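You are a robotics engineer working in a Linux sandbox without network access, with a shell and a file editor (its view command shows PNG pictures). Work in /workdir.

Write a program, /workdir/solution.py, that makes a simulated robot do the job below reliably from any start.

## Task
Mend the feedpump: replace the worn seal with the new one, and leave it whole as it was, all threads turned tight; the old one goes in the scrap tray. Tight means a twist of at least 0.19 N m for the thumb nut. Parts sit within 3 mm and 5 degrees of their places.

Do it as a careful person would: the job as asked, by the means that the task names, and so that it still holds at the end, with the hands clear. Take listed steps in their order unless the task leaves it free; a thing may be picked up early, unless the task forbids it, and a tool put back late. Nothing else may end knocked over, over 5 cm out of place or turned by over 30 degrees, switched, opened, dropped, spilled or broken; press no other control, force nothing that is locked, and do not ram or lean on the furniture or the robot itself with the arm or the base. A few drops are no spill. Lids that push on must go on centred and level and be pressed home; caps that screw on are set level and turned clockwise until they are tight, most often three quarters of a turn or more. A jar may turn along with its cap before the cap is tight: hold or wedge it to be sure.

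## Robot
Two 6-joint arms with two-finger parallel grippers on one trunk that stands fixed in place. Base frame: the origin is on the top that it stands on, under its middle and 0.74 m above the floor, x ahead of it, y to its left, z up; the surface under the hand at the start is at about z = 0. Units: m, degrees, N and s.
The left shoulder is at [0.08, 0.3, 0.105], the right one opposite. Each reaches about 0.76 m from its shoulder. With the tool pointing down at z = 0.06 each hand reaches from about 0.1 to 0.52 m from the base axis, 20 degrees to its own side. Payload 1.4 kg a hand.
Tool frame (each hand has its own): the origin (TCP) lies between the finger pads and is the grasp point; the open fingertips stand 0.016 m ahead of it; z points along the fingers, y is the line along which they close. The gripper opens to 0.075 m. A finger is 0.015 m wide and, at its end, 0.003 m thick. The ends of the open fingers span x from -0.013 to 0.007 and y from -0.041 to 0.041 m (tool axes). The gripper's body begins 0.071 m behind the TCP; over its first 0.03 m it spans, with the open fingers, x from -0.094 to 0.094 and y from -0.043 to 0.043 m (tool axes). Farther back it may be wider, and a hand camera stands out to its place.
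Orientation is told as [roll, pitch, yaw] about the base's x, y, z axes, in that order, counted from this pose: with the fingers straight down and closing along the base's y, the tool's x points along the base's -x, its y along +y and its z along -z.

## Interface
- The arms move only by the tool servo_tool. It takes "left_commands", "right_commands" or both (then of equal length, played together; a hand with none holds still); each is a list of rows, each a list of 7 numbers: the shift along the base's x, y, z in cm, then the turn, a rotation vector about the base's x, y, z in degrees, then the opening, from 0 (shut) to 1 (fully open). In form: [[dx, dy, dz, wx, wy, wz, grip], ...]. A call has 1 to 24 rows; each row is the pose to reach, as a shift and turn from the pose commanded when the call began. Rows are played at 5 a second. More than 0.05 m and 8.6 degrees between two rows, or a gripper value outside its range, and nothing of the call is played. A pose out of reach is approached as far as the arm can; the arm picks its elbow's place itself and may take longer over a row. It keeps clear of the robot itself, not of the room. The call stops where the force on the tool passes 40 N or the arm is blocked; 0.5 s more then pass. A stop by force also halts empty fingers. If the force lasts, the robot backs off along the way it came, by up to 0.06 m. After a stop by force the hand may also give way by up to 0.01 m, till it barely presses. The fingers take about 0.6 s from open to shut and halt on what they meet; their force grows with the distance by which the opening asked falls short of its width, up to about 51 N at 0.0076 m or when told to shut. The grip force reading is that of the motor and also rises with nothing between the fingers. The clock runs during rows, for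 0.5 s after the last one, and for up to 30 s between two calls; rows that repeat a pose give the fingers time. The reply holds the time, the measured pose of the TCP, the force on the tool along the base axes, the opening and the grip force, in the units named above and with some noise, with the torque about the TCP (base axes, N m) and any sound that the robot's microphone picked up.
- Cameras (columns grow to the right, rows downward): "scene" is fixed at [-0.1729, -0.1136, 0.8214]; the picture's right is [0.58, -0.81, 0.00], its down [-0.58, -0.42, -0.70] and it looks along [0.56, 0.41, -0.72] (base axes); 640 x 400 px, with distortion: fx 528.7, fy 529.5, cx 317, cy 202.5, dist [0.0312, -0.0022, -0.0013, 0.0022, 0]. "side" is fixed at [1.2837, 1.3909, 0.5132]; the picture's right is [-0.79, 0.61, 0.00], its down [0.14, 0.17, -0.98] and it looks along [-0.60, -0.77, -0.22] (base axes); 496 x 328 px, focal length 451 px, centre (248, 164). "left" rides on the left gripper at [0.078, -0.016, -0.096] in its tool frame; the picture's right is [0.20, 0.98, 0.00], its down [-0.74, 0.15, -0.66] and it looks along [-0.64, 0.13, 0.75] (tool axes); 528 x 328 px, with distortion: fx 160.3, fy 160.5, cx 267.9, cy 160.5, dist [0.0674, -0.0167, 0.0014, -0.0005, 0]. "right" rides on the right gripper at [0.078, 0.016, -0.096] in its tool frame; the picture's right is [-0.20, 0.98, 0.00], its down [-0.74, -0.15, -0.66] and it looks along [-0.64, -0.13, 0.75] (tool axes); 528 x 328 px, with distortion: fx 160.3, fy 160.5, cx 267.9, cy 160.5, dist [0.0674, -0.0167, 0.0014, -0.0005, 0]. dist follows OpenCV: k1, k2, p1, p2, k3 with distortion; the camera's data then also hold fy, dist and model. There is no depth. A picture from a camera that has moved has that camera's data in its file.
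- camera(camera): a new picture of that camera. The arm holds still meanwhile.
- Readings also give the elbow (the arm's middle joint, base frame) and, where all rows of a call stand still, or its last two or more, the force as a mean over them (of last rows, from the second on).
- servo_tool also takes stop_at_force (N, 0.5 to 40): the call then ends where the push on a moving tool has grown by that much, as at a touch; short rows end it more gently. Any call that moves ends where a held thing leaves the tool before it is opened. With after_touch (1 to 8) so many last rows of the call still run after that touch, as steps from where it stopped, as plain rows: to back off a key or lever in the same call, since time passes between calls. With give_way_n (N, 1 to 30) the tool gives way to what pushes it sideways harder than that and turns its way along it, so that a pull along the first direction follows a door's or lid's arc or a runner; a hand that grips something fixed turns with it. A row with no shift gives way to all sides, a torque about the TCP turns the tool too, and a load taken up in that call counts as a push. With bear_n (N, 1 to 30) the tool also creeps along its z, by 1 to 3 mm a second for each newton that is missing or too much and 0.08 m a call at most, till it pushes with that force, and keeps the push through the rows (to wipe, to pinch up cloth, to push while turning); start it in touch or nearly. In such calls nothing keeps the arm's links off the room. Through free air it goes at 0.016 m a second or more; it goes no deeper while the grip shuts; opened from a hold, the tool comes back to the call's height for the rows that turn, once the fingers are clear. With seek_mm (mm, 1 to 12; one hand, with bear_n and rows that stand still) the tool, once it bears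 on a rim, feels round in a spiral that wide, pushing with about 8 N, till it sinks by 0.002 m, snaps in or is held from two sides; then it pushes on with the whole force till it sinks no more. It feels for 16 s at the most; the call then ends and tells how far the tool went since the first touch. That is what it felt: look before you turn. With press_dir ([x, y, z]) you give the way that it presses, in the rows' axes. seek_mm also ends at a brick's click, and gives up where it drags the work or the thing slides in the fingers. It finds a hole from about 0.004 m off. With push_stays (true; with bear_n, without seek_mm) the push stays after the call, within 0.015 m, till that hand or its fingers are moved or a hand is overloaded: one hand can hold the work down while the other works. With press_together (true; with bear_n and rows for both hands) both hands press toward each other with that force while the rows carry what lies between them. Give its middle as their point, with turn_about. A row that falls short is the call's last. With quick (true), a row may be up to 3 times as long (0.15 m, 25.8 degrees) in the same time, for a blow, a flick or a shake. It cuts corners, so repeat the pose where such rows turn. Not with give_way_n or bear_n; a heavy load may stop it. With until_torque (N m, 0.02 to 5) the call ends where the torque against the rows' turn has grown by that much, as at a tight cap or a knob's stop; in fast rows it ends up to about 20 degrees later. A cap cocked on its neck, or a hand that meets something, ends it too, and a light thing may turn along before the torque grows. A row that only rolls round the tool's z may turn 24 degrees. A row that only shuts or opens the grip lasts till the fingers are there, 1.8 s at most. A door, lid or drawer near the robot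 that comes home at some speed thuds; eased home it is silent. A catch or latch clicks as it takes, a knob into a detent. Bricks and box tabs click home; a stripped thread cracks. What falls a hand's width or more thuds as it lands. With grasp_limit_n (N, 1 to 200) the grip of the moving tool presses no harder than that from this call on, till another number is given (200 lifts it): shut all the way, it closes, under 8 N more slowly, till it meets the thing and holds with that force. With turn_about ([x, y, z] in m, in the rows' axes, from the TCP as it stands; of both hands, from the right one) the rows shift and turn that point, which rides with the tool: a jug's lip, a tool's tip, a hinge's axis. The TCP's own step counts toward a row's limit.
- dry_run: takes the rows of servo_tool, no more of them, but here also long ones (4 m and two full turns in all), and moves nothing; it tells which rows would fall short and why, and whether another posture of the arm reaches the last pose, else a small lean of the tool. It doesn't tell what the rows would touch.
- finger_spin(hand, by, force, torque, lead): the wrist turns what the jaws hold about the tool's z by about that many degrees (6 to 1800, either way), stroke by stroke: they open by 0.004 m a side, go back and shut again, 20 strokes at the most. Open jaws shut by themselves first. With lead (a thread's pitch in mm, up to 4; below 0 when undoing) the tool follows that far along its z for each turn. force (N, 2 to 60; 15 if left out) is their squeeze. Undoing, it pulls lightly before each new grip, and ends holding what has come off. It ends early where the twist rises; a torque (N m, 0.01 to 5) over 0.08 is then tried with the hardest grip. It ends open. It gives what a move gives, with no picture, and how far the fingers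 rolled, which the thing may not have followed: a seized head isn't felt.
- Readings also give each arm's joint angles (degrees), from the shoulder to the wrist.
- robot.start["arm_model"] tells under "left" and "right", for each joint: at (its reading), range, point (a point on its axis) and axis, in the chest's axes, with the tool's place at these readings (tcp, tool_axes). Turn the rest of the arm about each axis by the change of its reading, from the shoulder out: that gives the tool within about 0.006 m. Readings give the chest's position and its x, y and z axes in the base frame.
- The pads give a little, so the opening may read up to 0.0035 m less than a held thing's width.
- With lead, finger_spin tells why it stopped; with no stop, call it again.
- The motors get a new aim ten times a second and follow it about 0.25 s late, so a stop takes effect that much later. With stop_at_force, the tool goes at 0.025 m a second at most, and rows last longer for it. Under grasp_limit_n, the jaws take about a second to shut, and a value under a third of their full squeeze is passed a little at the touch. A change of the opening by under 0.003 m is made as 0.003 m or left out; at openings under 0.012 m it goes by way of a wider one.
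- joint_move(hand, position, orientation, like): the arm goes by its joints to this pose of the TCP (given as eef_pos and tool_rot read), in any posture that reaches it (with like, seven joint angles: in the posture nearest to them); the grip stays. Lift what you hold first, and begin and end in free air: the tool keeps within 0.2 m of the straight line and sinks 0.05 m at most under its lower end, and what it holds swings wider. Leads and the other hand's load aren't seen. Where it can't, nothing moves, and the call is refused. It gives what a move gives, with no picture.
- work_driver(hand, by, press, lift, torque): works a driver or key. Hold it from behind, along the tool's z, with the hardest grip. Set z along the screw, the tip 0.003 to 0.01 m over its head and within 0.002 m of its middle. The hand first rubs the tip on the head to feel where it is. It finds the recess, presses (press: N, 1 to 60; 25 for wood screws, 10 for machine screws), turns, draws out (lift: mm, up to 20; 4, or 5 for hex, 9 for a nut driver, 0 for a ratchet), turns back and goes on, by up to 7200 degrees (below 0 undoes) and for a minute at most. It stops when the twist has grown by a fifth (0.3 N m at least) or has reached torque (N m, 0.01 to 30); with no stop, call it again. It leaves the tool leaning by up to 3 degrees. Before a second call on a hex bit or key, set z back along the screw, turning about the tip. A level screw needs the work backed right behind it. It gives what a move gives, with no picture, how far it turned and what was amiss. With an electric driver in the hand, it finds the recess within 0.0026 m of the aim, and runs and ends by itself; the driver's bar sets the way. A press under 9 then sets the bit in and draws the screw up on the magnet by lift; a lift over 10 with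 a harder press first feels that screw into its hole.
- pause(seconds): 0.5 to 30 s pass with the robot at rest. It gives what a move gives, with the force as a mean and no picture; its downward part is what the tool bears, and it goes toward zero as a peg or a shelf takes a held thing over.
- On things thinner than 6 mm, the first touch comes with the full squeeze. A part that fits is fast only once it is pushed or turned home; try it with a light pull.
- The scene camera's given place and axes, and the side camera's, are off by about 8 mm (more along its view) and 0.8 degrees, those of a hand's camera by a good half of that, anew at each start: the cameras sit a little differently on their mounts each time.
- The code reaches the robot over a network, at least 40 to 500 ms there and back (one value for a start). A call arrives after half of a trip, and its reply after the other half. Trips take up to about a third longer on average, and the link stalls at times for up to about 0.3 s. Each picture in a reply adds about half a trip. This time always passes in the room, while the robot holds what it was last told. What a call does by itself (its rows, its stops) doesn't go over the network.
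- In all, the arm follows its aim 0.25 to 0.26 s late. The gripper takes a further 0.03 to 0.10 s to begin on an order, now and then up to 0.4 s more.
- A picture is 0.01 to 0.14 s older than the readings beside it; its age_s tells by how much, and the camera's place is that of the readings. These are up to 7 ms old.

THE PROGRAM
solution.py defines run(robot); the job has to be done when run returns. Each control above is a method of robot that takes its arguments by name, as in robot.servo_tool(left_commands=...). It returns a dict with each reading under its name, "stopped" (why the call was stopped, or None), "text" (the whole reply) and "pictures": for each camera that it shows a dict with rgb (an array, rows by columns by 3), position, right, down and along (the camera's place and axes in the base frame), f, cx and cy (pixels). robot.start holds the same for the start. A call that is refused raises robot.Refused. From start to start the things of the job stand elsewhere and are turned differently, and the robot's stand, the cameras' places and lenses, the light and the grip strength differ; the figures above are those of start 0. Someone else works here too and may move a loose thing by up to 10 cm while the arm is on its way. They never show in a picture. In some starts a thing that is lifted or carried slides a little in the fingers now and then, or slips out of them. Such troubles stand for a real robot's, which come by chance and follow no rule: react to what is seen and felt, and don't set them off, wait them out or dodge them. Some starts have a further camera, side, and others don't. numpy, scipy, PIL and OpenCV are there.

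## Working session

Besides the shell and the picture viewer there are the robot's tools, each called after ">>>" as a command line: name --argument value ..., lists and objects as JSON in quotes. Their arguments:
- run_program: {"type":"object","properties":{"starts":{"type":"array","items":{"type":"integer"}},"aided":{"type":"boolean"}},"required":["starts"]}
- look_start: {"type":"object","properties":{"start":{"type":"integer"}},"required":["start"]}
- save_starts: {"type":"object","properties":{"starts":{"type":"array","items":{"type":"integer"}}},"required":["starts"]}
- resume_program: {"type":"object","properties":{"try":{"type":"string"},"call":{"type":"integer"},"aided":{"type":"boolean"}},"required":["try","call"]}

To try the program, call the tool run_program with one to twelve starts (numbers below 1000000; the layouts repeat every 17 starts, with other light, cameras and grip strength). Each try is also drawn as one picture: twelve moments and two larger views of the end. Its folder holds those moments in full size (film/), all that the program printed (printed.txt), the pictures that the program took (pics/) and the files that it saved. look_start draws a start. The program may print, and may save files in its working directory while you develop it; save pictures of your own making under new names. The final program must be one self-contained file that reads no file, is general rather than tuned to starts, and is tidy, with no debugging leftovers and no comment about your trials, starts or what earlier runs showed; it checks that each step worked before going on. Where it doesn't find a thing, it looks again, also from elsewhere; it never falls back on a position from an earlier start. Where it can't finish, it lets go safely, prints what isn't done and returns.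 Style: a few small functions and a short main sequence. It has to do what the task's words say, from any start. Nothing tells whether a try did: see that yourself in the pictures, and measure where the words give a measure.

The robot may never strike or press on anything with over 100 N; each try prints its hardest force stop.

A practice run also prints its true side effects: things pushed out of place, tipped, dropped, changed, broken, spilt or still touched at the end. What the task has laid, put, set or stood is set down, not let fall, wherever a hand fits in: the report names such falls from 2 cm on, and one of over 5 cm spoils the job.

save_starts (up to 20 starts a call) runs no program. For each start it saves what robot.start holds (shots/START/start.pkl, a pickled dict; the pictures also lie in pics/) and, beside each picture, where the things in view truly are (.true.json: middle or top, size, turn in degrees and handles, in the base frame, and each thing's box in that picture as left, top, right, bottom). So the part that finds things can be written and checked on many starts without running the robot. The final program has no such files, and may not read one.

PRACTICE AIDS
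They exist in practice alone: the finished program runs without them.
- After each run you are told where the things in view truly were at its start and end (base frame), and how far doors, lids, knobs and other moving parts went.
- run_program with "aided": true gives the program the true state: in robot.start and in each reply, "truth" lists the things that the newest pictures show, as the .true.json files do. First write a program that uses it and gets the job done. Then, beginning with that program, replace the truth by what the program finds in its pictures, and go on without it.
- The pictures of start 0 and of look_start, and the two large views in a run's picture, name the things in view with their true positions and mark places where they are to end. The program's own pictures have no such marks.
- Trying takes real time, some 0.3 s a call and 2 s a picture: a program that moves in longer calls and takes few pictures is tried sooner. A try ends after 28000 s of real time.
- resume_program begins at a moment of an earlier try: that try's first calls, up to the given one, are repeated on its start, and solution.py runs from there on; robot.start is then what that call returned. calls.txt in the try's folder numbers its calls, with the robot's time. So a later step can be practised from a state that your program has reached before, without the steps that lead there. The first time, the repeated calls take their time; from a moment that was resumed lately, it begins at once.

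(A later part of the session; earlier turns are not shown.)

View /workdir/tmp/o.png

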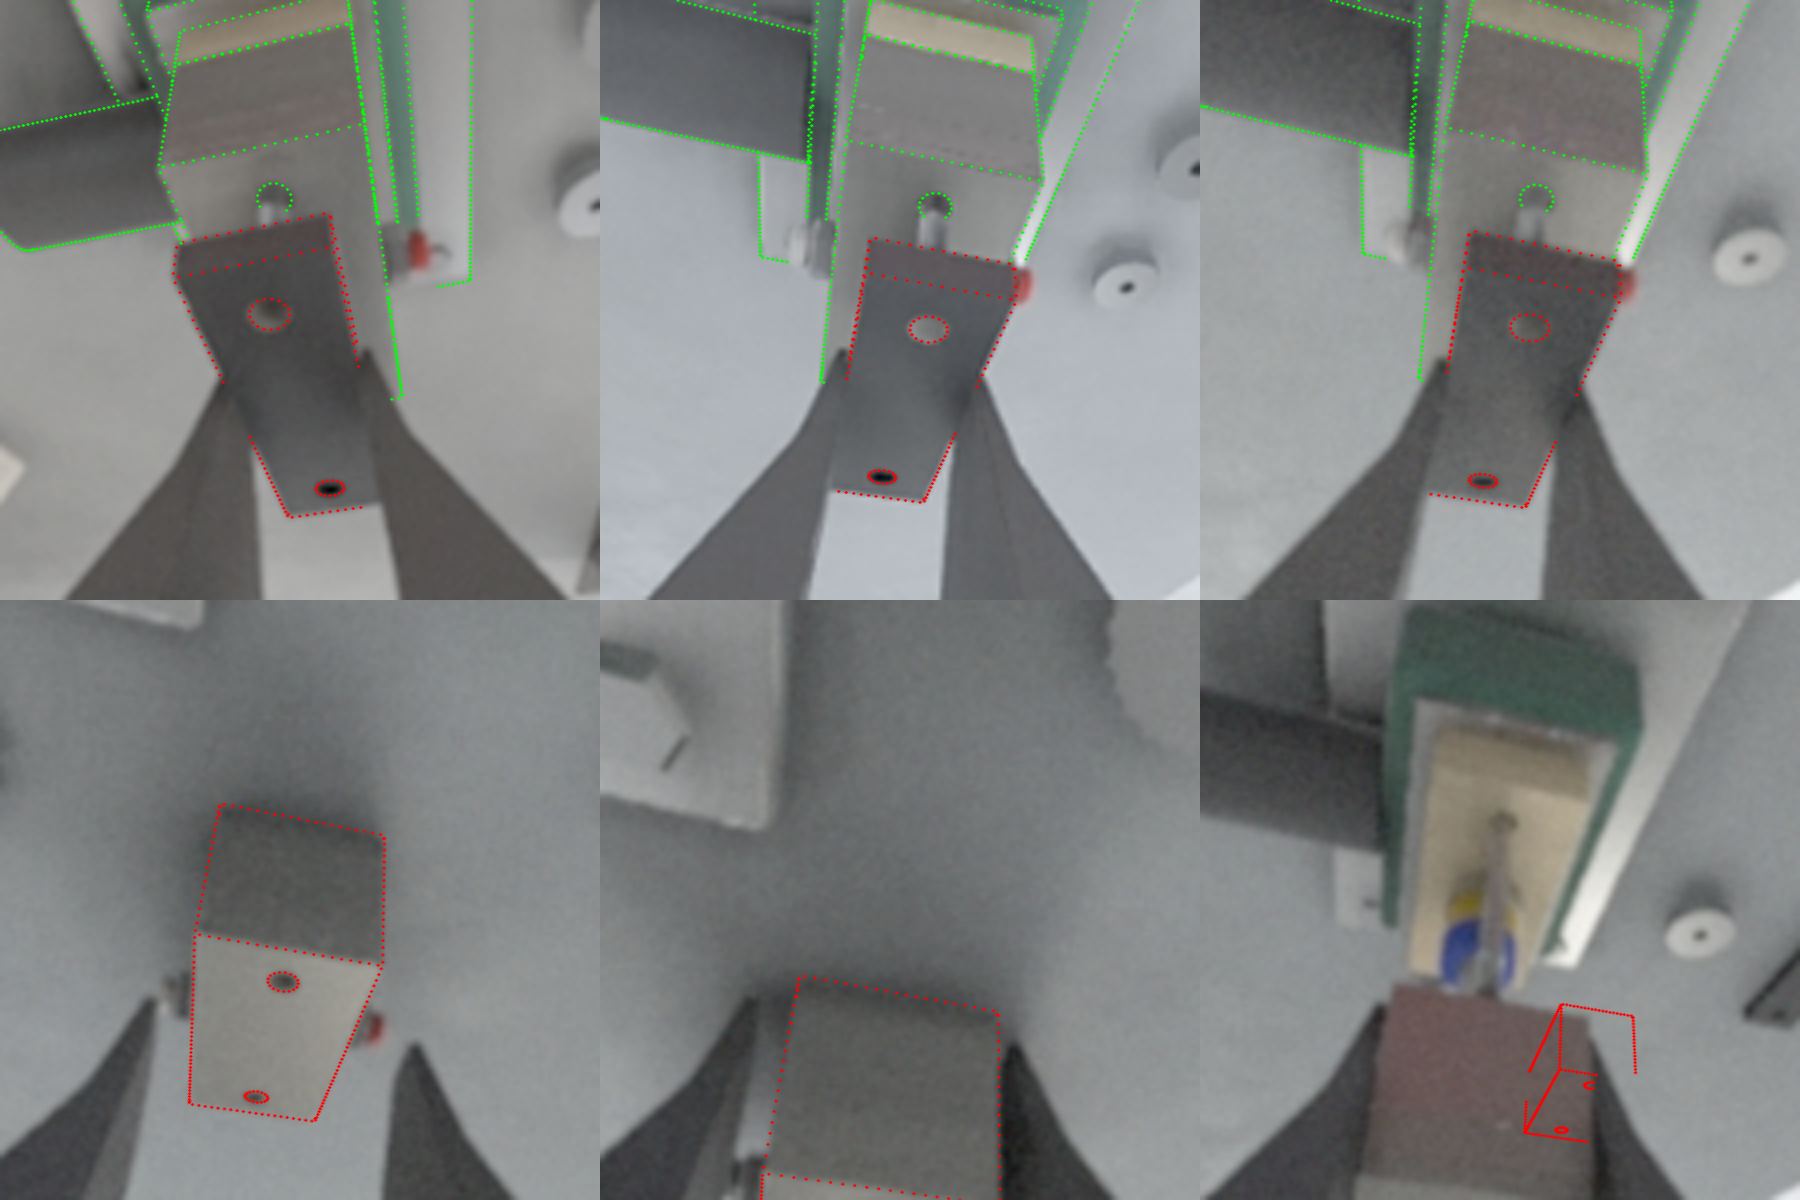

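```bash
cd /workdir && ls && wc -l p*.py && cat build.sh && cat p1_shapes.py && cat p2_view.py
```

```text
build.sh
dev.json
mont.py
old
p1_shapes.py
p2_view.py
p3_things.py
p4_arm.py
p5_job.py
p9_dev.py
pics
runs
shots
solution.py
start0
tmp
  153 p1_shapes.py
  176 p2_view.py
   66 p3_things.py
  194 p4_arm.py
  557 p5_job.py
  105 p9_dev.py
 1251 total
cat p1_shapes.py p2_view.py p3_things.py p4_arm.py p5_job.py > solution.py
[ "$1" = final ] || cat p9_dev.py >> solution.py
python3 -c "import ast;ast.parse(open('solution.py').read())"
"""Replaces the feed pump's worn seal with the new one, with one arm guided by its hand camera.

Lengths are in mm, angles in degrees, poses are 4 x 4 matrices.
"""
from functools import cache, partial
from itertools import chain, product

import cv2
import numpy as np
from scipy.optimize import least_squares
from scipy.spatial import ConvexHull
from scipy.spatial.transform import Rotation

# ---------------------------------------------------------------- geometry

X, Y, Z = np.eye(3)
inv, norm = np.linalg.inv, np.linalg.norm


def pose(shift=(0, 0, 0), turn=(0, 0, 0)):
    """A pose from a shift and a rotation vector."""
    T = np.eye(4)
    T[:3, :3] = cv2.Rodrigues(np.radians(np.asarray(turn, float)))[0]
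    T[:3, 3] = shift
    return T


def carry(T, points):
    return np.asarray(points, float) @ T[:3, :3].T + T[:3, 3]


def unit(v):
    return v / np.maximum(norm(v, axis=-1, keepdims=True), 1e-9)


def difference(A, B):
    """The shift and turn, in base axes, that take pose B to pose A."""
    return np.r_[A[:3, 3] - B[:3, 3], Rotation.from_matrix(A[:3, :3] @ B[:3, :3].T).as_rotvec(degrees=True)]


def moved(T, step):
    """Pose T after such a shift and turn."""
    return pose(T[:3, 3] + step[:3], step[3:]) @ pose(-T[:3, 3]) @ T


def raised(T, by):
    return pose(Z * by) @ T


def apart(A, B):
    """The level distance between two poses."""
    return norm((A - B)[:2, 3])


def freedom(mm=0, deg=0, pivot=(0, 0, 0)):
    """The ways in which a pose is uncertain: one twist (shift, turn) per column."""
    shifts, turns = np.eye(3) * mm, np.eye(3) * deg
    twists = np.block([[shifts, 0 * shifts], [np.cross(pivot, np.radians(turns)), turns]]).T
    return twists[:, twists.any(axis=0)]


def segment(a, b, pitch=2.0):
    """Points along a straight edge, each with the edge's direction."""
    a, b = np.asarray(a, float), np.asarray(b, float)
    n = max(1, round(norm(b - a) / pitch))
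    return np.c_[a + np.outer((np.arange(n) + 0.5) / n, b - a), np.tile(unit(b - a), (n, 1))]


def circle(radius, centre, n=None):
    """Points round a level circle, each with the circle's direction."""
    a = np.linspace(0, 2 * np.pi, n or int(np.clip(5 * radius, 16, 56)), endpoint=False)
    spokes = np.c_[np.cos(a), np.sin(a), 0 * a]
    return np.c_[centre + radius * spokes, np.cross(Z, spokes)]


def carry_edges(T, edges):
    return np.c_[carry(T, edges[:, :3]), edges[:, 3:] @ T[:3, :3].T]


# ---------------------------------------------------------------- shapes

class Solid:
    """A convex body, with the edges that a camera can see on it."""

    def __init__(self, corners, lines=(), colour=None):
        self.corners, self.lines, self.colour = np.asarray(corners, float), np.reshape(lines, (-1, 6)), colour
        hull = ConvexHull(self.corners)
        self.planes = np.unique(hull.equations.round(6), axis=0)
        pairs = {tuple(sorted(pair)) for a, b, c in hull.simplices for pair in ((a, b), (b, c), (c, a))}
        wire = np.vstack([self.corners] + [segment(*self.corners[[a, b]], 3)[:, :3] for a, b in sorted(pairs)])
        self.wire = wire[np.unique(np.floor(wire / 3), axis=0, return_index=True)[1]]

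    def edges(self, eye):
        return self.lines

    def surface(self, rng, n=600):
        middle = self.corners.mean(axis=0)
        rays = rng.standard_normal((n, 3)) * np.ptp(self.corners, axis=0)
        depth = -(self.planes[:, :3] @ middle + self.planes[:, 3])
        return middle + rays / (rays @ self.planes[:, :3].T / depth).max(axis=1)[:, None]

    def gap(self, points):
        return (self.planes[:, :3] @ points.T + self.planes[:, 3:]).max(axis=0).min()

    def hides(self, points, eye, skin=0.3):
        normals, offsets = self.planes[:, :3].T, self.planes[:, 3] + skin
        start, end = points @ normals + offsets, eye @ normals + offsets
        crossing = start / np.where(start == end, 1e-9, start - end)
        enter = np.where(start > 0, np.where(end > 0, 2, crossing), 0).max(axis=1)
        leave = np.where((start <= 0) & (end > 0), crossing, 1).min(axis=1)
        return enter < leave


class Box(Solid):
    """An upright box with half sizes a and b, from height z0 to z1, perhaps with marks on it."""

    def __init__(self, a, b, z0, z1, marks=(), colour=None):
        c = [(x, y, z) for x in (-a, a) for y in (-b, b) for z in (z0, z1)]
        lines = [segment(c[i], c[i + k]) for i in range(8) for k in (1, 2, 4) if not i & k]
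        super().__init__(c, np.vstack([*lines, *marks]), colour)


class Round(Solid):
    """An upright cylinder from height z0 to z1, perhaps with marks on it."""

    def __init__(self, radius, z0, z1, marks=(), colour=None):
        self.radius, self.ends = radius, (z0, z1)
        corners = np.vstack([circle(radius, Z * z, 20)[:, :3] for z in self.ends])
        super().__init__(corners, np.vstack([*(circle(radius, Z * z) for z in self.ends), *marks]), colour)

    def edges(self, eye):
        graze = np.arccos(min(1, self.radius / max(np.hypot(*eye[:2]), 1e-9)))
        sides = [segment(*[(self.radius * np.cos(a), self.radius * np.sin(a), z) for z in self.ends], 1.5)
                 for a in np.arctan2(eye[1], eye[0]) + np.array([graze, -graze])]
        return np.vstack([self.lines] + sides)


class Placed(Solid):
    """A copy of a solid at pose T."""

    def __init__(self, solid, T):
        super().__init__(carry(T, solid.corners))
        self.solid, self.at = solid, T

    def edges(self, eye):
        return carry_edges(self.at, self.solid.edges(carry(inv(self.at), eye)))


def gap_between(solids, T, others, U):
    """The free space between solids at pose T and others at pose U; below 0 where they overlap."""
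    mine, theirs = (np.vstack([solid.wire for solid in group]) for group in (solids, others))
    mine, theirs = carry(inv(U) @ T, mine), carry(inv(T) @ U, theirs)
    return min(*(solid.gap(mine) for solid in others), *(solid.gap(theirs) for solid in solids))


# ---------------------------------------------------------------- pictures

class View:
    """One picture with its lens. `eye` is the camera's pose, `screens` are (solids, pose) that may hide things."""

    def __init__(self, picture):
        self.rgb = np.asarray(picture["rgb"], np.float32)
        self.size = np.array(self.rgb.shape[1::-1])
        self.f = np.array([picture["f"], picture.get("fy", picture["f"])])
        self.centre = np.array([picture["cx"], picture["cy"]])
        self.dist = np.array(picture.get("dist", np.zeros(5)), float)
        self.eye, self.screens, self.blurred = pose(1000 * np.array(picture["position"])), [], {}
        self.eye[:3, :3] = Rotation.from_matrix(np.array([picture[k] for k in ("right", "down", "along")]).T).as_matrix()
        self.lines, self.colours = edge_maps(self.rgb), colour_maps(self.rgb)

    def project(self, points):
        """The pixels of points in the base frame; those out of view land far outside."""
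        points = carry(inv(self.eye), points)
        x, y = (points[..., i] / np.maximum(points[..., 2], 1e-3) for i in (0, 1))
        k1, k2, p1, p2, k3 = self.dist
        r2 = np.minimum(x * x + y * y, 3.5)
        gain = 1 + r2 * (k1 + r2 * (k2 + r2 * k3))
        u, v = x * gain + 2 * p1 * x * y + p2 * (r2 + 2 * x * x), y * gain + 2 * p2 * x * y + p1 * (r2 + 2 * y * y)
        return np.clip(np.stack([u, v], -1) * self.f + self.centre, -9999, 9999)

    def patches(self, solid):
        """Places on the bench where a patch of the solid's colour puts it, those of the likeliest size first."""
        _, _, stats, middles = cv2.connectedComponentsWithStats((self.colours[solid.colour] > 0.5).astype(np.uint8))
        lens = np.array([[self.f[0], 0, self.centre[0]], [0, self.f[1], self.centre[1]], [0, 0, 1]])
        rays = np.c_[cv2.undistortPoints(middles[:, None], lens, self.dist)[:, 0], np.ones(len(middles))] @ self.eye[:3, :3].T
        depths = (solid.corners[:, 2].mean() - self.eye[2, 3]) / np.minimum(rays[:, 2], -0.01)
        sizes = stats[:, cv2.CC_STAT_AREA] * (depths / self.f[0]) ** 2 / np.ptp(solid.corners[:, :2], axis=0).prod()
        return [(self.eye[:3, 3] + rays[k] * depths[k]) * (1, 1, 0) for k in np.argsort(np.abs(np.log(sizes)))
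                if k and stats[k, cv2.CC_STAT_AREA] > 5]

    def look_up(self, image, pixels, *layer):
        u, v = (np.clip(pixels[..., i] + 0.5, 0, self.size[i] - 1).astype(int) for i in (0, 1))
        return image[(*layer, v, u)]

    def maps(self, blur):
        if blur not in self.blurred:
            self.blurred[blur] = (np.array([cv2.GaussianBlur(m, (0, 0), blur) for m in self.lines]),
                                  {name: cv2.GaussianBlur(m, (0, 0), blur) for name, m in self.colours.items()})
        return self.blurred[blur]

    def unhidden(self, points, solids, T):
        """Those points, on solids at pose T, that the picture shows."""
        pixels = self.project(carry(T, points[:, :3]))
        points = points[((pixels > 3) & (pixels < self.size - 4)).all(axis=1)]
        for others, U in [(solids, T)] + [screen for screen in self.screens if screen[0] is not solids]:
            to_theirs, eye = inv(U) @ T, carry(inv(U), self.eye[:3, 3])
            for solid in others:
                if solid.gap(eye[None]) > 0:
                    points = points[~solid.hides(carry(to_theirs, points[:, :3]), eye)]
        return points

    def edges(self, solids, T):
        eye = carry(inv(T), self.eye[:3, 3])
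        return self.unhidden(np.vstack([solid.edges(eye) for solid in solids]), solids, T)

    def paint(self, solids, T):
        """Points on the visible faces of the coloured solids, by colour."""
        rng = np.random.default_rng(0)
        paint = {solid.colour: self.unhidden(solid.surface(rng), solids, T)[:80] for solid in solids if solid.colour}
        return {colour: points for colour, points in paint.items() if len(points) > 3}

    def tint(self, solids, T):
        """How well the picture's colours suit solids at pose T, from 0 to 1."""
        shares = [self.look_up(self.colours[colour], self.project(carry(T, points))).mean() for colour, points in self.paint(solids, T).items()]
        return min(1, 2.5 * max(shares, default=1))

    def flow(self, points, T, ways):
        """The pixels of points at pose T, and how they move with each of the ways."""
        moves = ways[:3].T[:, None] + np.cross(np.radians(ways[3:].T)[:, None], points)
        pixels = self.project(carry(T, points))
        return pixels, ((self.project(carry(T, points + 0.01 * moves)) - pixels) / 0.01).transpose(1, 2, 0)

    def normals(self, edges, T):
        along = self.project(carry(T, edges[:, :3] + 0.01 * edges[:, 3:])) - self.project(carry(T, edges[:, :3]))
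        return unit(along)[:, ::-1] * (1, -1)

    def match(self, pixels, normals, reach):
        """For each edge point, the offset to the likeliest edge in the picture and how clear that edge is."""
        offsets = np.arange(-2.5 * reach - 0.5, 2.5 * reach + 0.6, 0.5)
        spots, along = pixels[:, None] + normals[:, None] * offsets[:, None], normals[:, ::-1] * (1, -1)
        step = sum(side * cv2.remap(self.rgb, (spots + (0.6 * side * normals + t * along)[:, None]).astype(np.float32), None,
                                    cv2.INTER_CUBIC, borderMode=cv2.BORDER_REPLICATE) for side in (-1, 1) for t in (-1, 0, 1))
        contrast = norm(step, axis=-1) / 3 ** 1.5
        left, middle, right = contrast[:, :-2], contrast[:, 1:-1], contrast[:, 2:]
        clear = np.where((middle >= left) & (middle > right), middle ** 2 / (middle ** 2 + 36), 0)
        best = np.argmax(clear * np.sqrt(middle) * np.exp(-0.5 * (offsets[1:-1] / reach) ** 2), axis=1)
        a, b, c, clear = (m[np.arange(len(best)), best] for m in (left, middle, right, clear))
        return offsets[1:-1][best] + np.clip(0.25 * (a - c) / np.minimum(a - 2 * b + c, -1e-6), -0.25, 0.25), clear


def colour_maps(rgb):
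    """How much each pixel looks like each of the colours of the job, from 0 to 1."""
    logs, grey = np.log(cv2.GaussianBlur(rgb, (0, 0), 0.7) + 12), np.clip(rgb.mean(axis=-1), 12, 255)
    warm, lush = logs[..., 0] - logs[..., 2], logs[..., 1] - logs[..., 0]
    warm, lush = warm - np.median(warm), lush - np.median(lush)

    def above(value, low, high):
        return np.clip((value - low) / (high - low), 0, 1)
    return {"green": above(lush, 0.12, 0.35) * above(warm + lush, -0.08, 0.02),
            "red": above(-lush, 0.45, 0.8),
            "tan": above(warm, 0.12, 0.28) * above(-warm, -0.75, -0.6) * above(lush, -0.35, -0.25),
            "yellow": above(warm + lush, 0.3, 0.55) * above(lush, -0.42, -0.32),
            "blue": above(-warm - lush, 0.3, 0.6),
            "dark": above(cv2.medianBlur(grey.astype(np.uint8), 15) / grey, 1.2, 1.7)}


def edge_maps(rgb):
    """How clear an edge is at each pixel, for eight directions of its normal."""
    smooth = cv2.GaussianBlur(rgb, (0, 0), 0.7)
    gx, gy = (cv2.Sobel(smooth, -1, dx, 1 - dx) / 8 for dx in (1, 0))
    maps = np.array([norm(gx * np.cos(a) + gy * np.sin(a), axis=-1) for a in np.arange(8) * np.pi / 8])
    return ((maps - 0.8 * maps.mean(axis=0)) / (maps.max(axis=0) + 8)).astype(np.float32)


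def search(view, solids, T, ways, blurs, tries):
    """Samples poses of solids round T, from coarse to fine, for the best match of edges and colours. Also gives its score."""
    rng, n = np.random.default_rng(0), ways.shape[1]
    amount, spread, score = np.zeros(n), np.eye(n), 0.0
    for blur in blurs:
        edges = rng.permutation(view.edges(solids, T))[:200]
        if len(edges) < 20:
            return T, 0.0
        lines, colours = view.maps(blur)
        normals, (pixels, flow) = view.normals(edges, T), view.flow(edges[:, :3], T, ways)
        bins = np.round(np.arctan2(normals[:, 1], normals[:, 0]) * 8 / np.pi).astype(int) % 8
        paint = [(colours[colour], *view.flow(points, T, ways)) for colour, points in view.paint(solids, T).items()]
        step = np.zeros(n)
        for _ in range(3):
            steps = np.vstack([step, step + rng.standard_normal((tries, n)) @ spread.T])
            scores = view.look_up(lines, pixels + np.tensordot(steps, flow, (1, 2)), bins).mean(axis=1) * (1 + blur)
            for image, spots, moves in paint:
                scores += 0.5 * view.look_up(image, spots + np.tensordot(steps, moves, (1, 2))).mean(axis=1) / len(paint)
            scores -= 0.004 * ((amount + steps) ** 2).sum(axis=1)
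            step, score = steps[np.argmax(scores)], scores.max()
            spread = np.linalg.cholesky(np.cov(steps[np.argsort(-scores)[:max(tries // 40, 12)]].T) + 1e-4 * np.eye(n))
        amount += step
        T = T @ pose(*(ways @ step).reshape(2, 3))
        spread = 1.5 * spread + 0.1 * np.eye(n)
    return T, float(score)


def fit(view, solids, T, ways):
    """Refines the pose T of solids along the given ways. Also gives the share of their edges that it found."""
    amount = np.zeros(ways.shape[1])
    for reach in (2, 1.5, 1, 0.7, 0.7):
        edges = view.edges(solids, T)
        if len(edges) < 20:
            return T, 0.0
        normals, (pixels, flow) = view.normals(edges, T), view.flow(edges[:, :3], T, ways)
        offset, clear = view.match(pixels, normals, reach)
        J, step = np.einsum("ni,nik->nk", normals, flow), 0 * amount
        for _ in range(5):
            weight = 2 * clear / (1 + ((offset - J @ step) / (0.6 * reach)) ** 2) ** 2
            step = np.linalg.solve(J.T * weight @ J + np.eye(len(step)), J.T @ (weight * offset) - amount)
        amount += step
        T = T @ pose(*(ways @ step).reshape(2, 3))
    return T, float(np.mean(clear * (np.abs(offset - J @ step) < 0.7)))


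def follow(view, solids, T, ways):
    """The pose of solids that are known to be near T, and how well they fit there."""
    return fit(view, solids, search(view, solids, T, ways, (1.5, 0.8), 800)[0], ways)


def find(view, solids, starts, ways, most=3):
    """The best fits of solids, as (pose, share), from many rough starting poses."""
    rough = sorted((search(view, solids, T, ways, (3,), 300) for T in starts), key=lambda found: -found[1])
    fine = [fit(view, solids, search(view, solids, T, ways, (3, 1.5, 0.8), 2000)[0], ways) for T, _ in rough[:most]]
    return sorted(fine, key=lambda found: -found[1])
```

```bash
cd /workdir && cat p3_things.py && cat p4_arm.py
```

```text
# ---------------------------------------------------------------- the things of the job

DOWN = np.diag([-1.0, 1.0, -1.0, 1.0])
FULL_OPENING, FINGERTIP = 75, 16
FINGER_OUTLINE = np.array([[5.5, 23.2, -49.9], [5.4, 7.4, -11.7], [5.2, 4.7, 4.2], [5.2, 2.3, 17], [3.2, 0.2, 16],
                           [-5.9, 0.2, 16], [-16.8, 0, 3.5], [-48.3, 2, -32]])
FINGER_KNEE = [[5.4, 0, -12], [5.4, 7.6, -12], [-31, 0, -12], [-31, 7.6, -12]]
FINGER_PIECES = (FINGER_KNEE + [[5.3, 0, 16.5], [5.3, 2.5, 16.5], [-6, 0, 16.5], [-6, 2.5, 16.5]],
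                 FINGER_KNEE + [[7, 0, -70], [7, 32, -70], [-65, 0, -55], [-65, 26, -55]])
GRIPPER_BODY = Box(94, 48, -125, -64)


@cache
def gripper(width):
    """The gripper's solids in the tool's frame, at this opening."""
    return [Solid((piece + Y * width / 2) * (1, side, 1)) for piece in FINGER_PIECES for side in (1, -1)] + [GRIPPER_BODY]


def finger_outline(width):
    """The fingers' edges as the hand camera sees them, on a token body that hides nothing."""
    outlines = [(FINGER_OUTLINE + Y * width / 2) * (1, side, 1) for side in (1, -1)]
    lines = [segment(a, b, 3) for outline in outlines for a, b in zip(outline, outline[1:])]
    return [Solid([0 * X, 0.1 * X, 0.1 * Y, 0.1 * Z], np.vstack(lines))]


# The pump's frame: x along the line of its studs, y toward its motor, z up from the bench.
STUDS, STUD_TOP, PLUNGER_TOP = (28, -28), 126, 95.3
PUMP = [Box(84.3, 54.3, 0, 8.2), Box(47.3, 32.8, 8.2, 40, colour="green"), Box(43.9, 26, 40, 46),
        Box(38.8, 19.9, 46, 62.4, colour="tan"), Placed(Round(16.9, 33, 92.8), pose(Z * 28, -90 * X))]
POSTS = [Solid(Round(radius, z0, z1).corners + X * x) for x, radius, z0, z1 in
         [(0, 11.5, 62, 70), (0, 4.5, 70, PLUNGER_TOP), *((x, 2.5, 62, STUD_TOP) for x in STUDS)]]
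TRAY_RIM = [carry_edges(pose(turn=Z * turn), segment((54, -47, 25), (54, 47, 25))) for turn in range(0, 360, 90)]
TRAY, TRAY_FLOOR = [Solid(Box(54, 54, 0, 25).corners, np.vstack(TRAY_RIM), "red")], 4
HEAD = [Box(38.8, 19.8, 0, 40, [circle(3.4, (x, 0, 40)) for x in STUDS]), Solid(Box(6, 31, 24, 36).corners)]
BAR = [Box(38.8, 12.9, 0, 8.7, [circle(3.4, (x, 0, 8.7)) for x in STUDS])]
NUT = [Round(13.1, 3.8, 12.9, [circle(3, Z * 12.9)]), Solid(Round(2.4, 12.5, 12.9).corners, colour="dark")]
COLLAR = [Round(11, 0, 9, [circle(5.4, Z * 9)], "blue")]
NEW_SEAL = [Round(10.5, 0, 10, colour="yellow")]
WORN_SEAL = [Round(10.5, 0, 10)]
NUT_REST = 117.4
ROBOT_FOOT = [Box(45, 105, 0, 10), Round(60, 0, 160)]
MAST = [Round(55, 0, 400)]


class Thing:
    """Something on the bench. `turns` are the headings to try when looking for it, `berth` the room to leave round it."""

    def __init__(self, name, solids, turns=(0,), berth=22, at=None):
        self.name, self.solids, self.turns, self.berth, self.at = name, list(solids), turns, berth, at


class Part(Thing):
    """A part that sits at `seat` on the pump, round a post that ends at `post`. The fingers take it `hold` along its x."""

    def __init__(self, name, solids, width, seat, post, hold=0, leans=(0, 12, 24, 36), turns=(0,), berth=28):
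        super().__init__(name, solids, turns, berth)
        self.width, self.seat, self.post, self.hold, self.leans = width, pose(seat), post, hold, leans
        self.round, self.height = isinstance(solids[0], Round), solids[0].corners[:, 2].max()
        self.seated = [Placed(solid, self.seat) for solid in solids]

    def grip(self, lean, turn=0, rise=0):
        """The tool's pose in the part's frame, with the fingers' lowest corner `rise` above the part's foot."""
        T = pose(turn=Z * turn) @ pose(X * self.hold, Z * 180) @ DOWN @ pose(turn=-lean * Y) @ pose(-FINGERTIP * Z)
        return raised(T, rise - carry(T, FINGER_PIECES[0])[:, 2].min())


# ---------------------------------------------------------------- the arm

JOINTS = [0, 1, 3, 4, 5, 6]
SHAKE, MOST_SAG = np.array([0.8, 1.3, -1.3, 1.0, 1.0, 0.9]), 2.0


class Setback(Exception):
    """Something is not as it should be, and the step has to begin again."""


class Chain:
    """The kinematics of one arm, in the base frame."""

    def __init__(self, start, hand):
        model, chest = start["arm_model"][hand], np.array(start["chest position"])
        self.at, self.range = np.array(model["at"])[JOINTS], np.array(model["range"])[JOINTS]
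        self.points, self.axes = 1000 * (np.array(model["point"])[JOINTS] + chest), unit(np.array(model["axis"])[JOINTS])
        self.tool = pose(1000 * (model["tcp"] + chest))
        self.tool[:3, :3] = Rotation.from_matrix(np.array(model["tool_axes"]).T).as_matrix()
        self.shoulder = self.points[0] * (1, 1, 0)

    def forward(self, angles):
        """The tool's pose, and its shift and turn for a degree of each joint."""
        T, points, axes = np.eye(4), [], []
        for point, axis, angle in zip(self.points, self.axes, angles - self.at):
            points.append(carry(T, point))
            axes.append(T[:3, :3] @ axis)
            joint = pose(point, axis * angle)
            joint[:3, 3] -= joint[:3, :3] @ point
            T = T @ joint
        T = T @ self.tool
        return T, np.c_[np.cross(np.radians(axes), T[:3, 3] - points), axes].T

    def solve(self, goal):
        """The joint angles for a tool pose; far beyond the joints' range if there are none."""
        angles = np.array([0, 20, 80, 80, 90, 0.0])
        for _ in range(30):
            T, J = self.forward(angles)
            miss = difference(goal, T)
            if np.abs(miss).max() < 0.002:
                return angles
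            step = np.linalg.solve(J.T @ J + 1e-4 * np.eye(6), J.T @ miss)
            angles += step * min(1, 30 / np.abs(step).max())
        return np.full(6, 999.0)

    def margin(self, angles):
        """How many degrees the joints have left."""
        return min(np.min(angles - self.range[:, 0]), np.min(self.range[:, 1] - angles))


class Arm:
    """One arm. It takes true poses: `offsets` and `bias` correct its readings, `lead` makes up for its sag."""

    def __init__(self, robot, hand):
        self.robot, self.hand, self.chain = robot, hand, Chain(robot.start, hand)
        self.offsets, self.bias, self.lead, self.empty_lead = np.zeros((4, 6))
        self.note(robot.start)
        self.sent, self.aim, self.opening = self.read, self.angles, FULL_OPENING
        self.mount = self.given_mount = inv(self.read) @ View(robot.start["pictures"][hand]).eye

    def note(self, reply):
        turn = Rotation.from_euler("xyz", reply[self.hand + "_tool_rot"], degrees=True).as_rotvec(degrees=True)
        self.read = pose(1000 * np.array(reply[self.hand + "_eef_pos"]), turn) @ DOWN
        self.angles = self.chain.solve(self.read)
        self.width, self.stopped = 1000 * reply[self.hand + "_width"], reply.get("stopped") or ""

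    def pose_at(self, angles):
        return moved(self.chain.forward(angles + self.offsets)[0], self.bias)

    def angles_for(self, tool):
        return self.chain.solve(moved(tool, -self.bias)) - self.offsets

    @property
    def tool(self):
        return self.pose_at(self.angles)

    def margin(self, tool):
        return self.chain.margin(self.angles_for(tool))

    def above(self, point, height, swing=0):
        """The upright hand over a point, turned by swing from facing away from its shoulder."""
        x, y, _ = point - self.chain.shoulder
        return pose((*point[:2], height), Z * (np.degrees(np.arctan2(y, x)) + swing)) @ DOWN

    def leaned(self, tool, margin=2):
        """The pose, leaned about the fingertips and away from the shoulder as far as the wrist needs."""
        tip = carry(tool, FINGERTIP * Z)
        axis = np.cross(unit((tip - self.chain.shoulder) * (1, 1, 0)), Z)
        leans = (pose(tip, axis * angle) @ pose(-tip) @ tool for angle in [*range(6), *range(6, 46, 3)])
        return next((T for T in leans if self.margin(T) > margin), tool)

    def play(self, way, openings=None, **options):
        """Runs through a list of joint angles, each with its opening."""
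        if min(map(self.chain.margin, way)) < -3:
            raise Setback("a pose is out of reach")
        rows, last, longest = [], self.sent, np.array([45, 8.4]) * (3 if options.get("quick") else 1)
        for angles, opening in zip(way, openings or [self.opening] * len(way)):
            step = difference(self.chain.forward(angles + self.lead)[0], last)
            n = int(max(norm(step.reshape(2, 3), axis=1) / longest)) + 1
            rows += [(moved(last, step * k / n), opening) for k in range(1, n + 1)]
            last = rows[-1][0]
        for first in range(0, len(rows), 24):
            part = rows[first:first + 24]
            commands = [np.r_[difference(T, self.sent) * (0.1, 0.1, 0.1, 1, 1, 1), opening / FULL_OPENING].tolist() for T, opening in part]
            self.note(self.robot.servo_tool(**{self.hand + "_commands": commands}, **options))
            (self.sent, self.opening), self.aim = part[-1], way[-1]
            if self.stopped:
                self.sent, self.aim, self.lead, self.empty_lead = self.read, self.angles, np.zeros(6), np.zeros(6)
                if "torque" not in self.stopped:
                    raise Setback(self.stopped)
                return

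    def line(self, goal, pace):
        start = self.pose_at(self.aim)
        step = difference(goal, start)
        n = int(max(norm(step[:3]) / pace, norm(step[3:]) / 8.2)) + 1
        return [self.angles_for(moved(start, step * k / n)) for k in range(1, n + 1)]

    def move(self, goal, pace=25):
        self.play(self.line(goal, pace))

    def ease(self, goal, pace=12):
        """Goes straight to the goal and works the joints' friction off with a small fading shake."""
        way = self.line(goal, pace)
        self.play(way[:-1] + [way[-1] + SHAKE * (1 - k / 10) * (-1) ** k for k in range(11)])

    def settle(self, goal, within=1.0, pace=12):
        """Eases to a goal in free air till the hand is there, learning how the arm sags."""
        for _ in range(4):
            self.ease(goal, pace)
            lead = self.lead + self.aim - self.angles
            if np.abs(lead).max() > (MOST_SAG if self.opening else 2 * MOST_SAG):
                self.lead = self.empty_lead = np.zeros(6)
                raise Setback("something is in the hand's way")
            self.lead = lead
            if norm(difference(goal, self.tool)) < within:
                return

    def touch_down(self, goal, deepest=15):
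        """Lowers the hand past the goal till something bears it. Gives how high above the goal that is."""
        for depth in range(5, deepest + 1, 5):
            self.ease(raised(goal, -depth), pace=5)
            height = (self.tool - goal)[2, 3]
            if height > 2 - depth:
                break
        return height

    def shut(self):
        self.empty_lead = self.lead
        self.play([self.aim] * 2, [0, 0])

    def open(self, opening):
        """Stops pushing, then opens the fingers."""
        self.lead = self.empty_lead if self.opening == 0 else self.lead
        self.play([self.angles] * 3, [self.opening, opening, opening])

    def look(self):
        view = View(self.robot.camera(camera=self.hand)["pictures"][self.hand])
        self.angles = self.chain.solve(view.eye @ inv(self.given_mount))
        return view

    def find_mount(self):
        """Finds where the hand camera truly sits, from the open fingers in its picture."""
        view = self.look()
        view.eye = self.given_mount
        fingers, share = find(view, finger_outline(self.width), [np.eye(4)], freedom(4, 0.3, view.eye[:3, 3]))[0]
        self.mount = inv(fingers) @ self.given_mount
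        return share


class Survey:
    """Where the pump stands and how the arm's joints are off, from the sightings of the pump."""

    def __init__(self, arm, guess):
        self.arm, self.guess, self.sightings, self.values = arm, guess, [], np.r_[arm.offsets, 0, 0, 0]

    def pump(self, values):
        return moved(self.guess, np.r_[values[6:8], 0, 0, 0, values[8]])

    def add(self, tool):
        """Takes the tool's pose in the pump's frame, as just seen. Gives the pump's pose."""
        arm = self.arm
        self.sightings = self.sightings[:8] + self.sightings[8:][-11:] + [(arm.angles, tool)]

        def misses(values):
            pump = self.pump(values)
            return np.concatenate([difference(pump @ seen, arm.chain.forward(angles + values[:6])[0]) / (0.8, 0.8, 0.8, 0.2, 0.2, 0.2)
                                   for angles, seen in self.sightings] + [values / (1, 2.5, 2.5, 2.5, 2, 2, 20, 20, 5)])
        self.values = least_squares(misses, self.values, loss="soft_l1", max_nfev=8).x
        arm.offsets = self.values[:6]
        arm.bias = difference(self.pump(self.values) @ tool, arm.chain.forward(arm.angles + arm.offsets)[0])
        return self.pump(self.values)
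```

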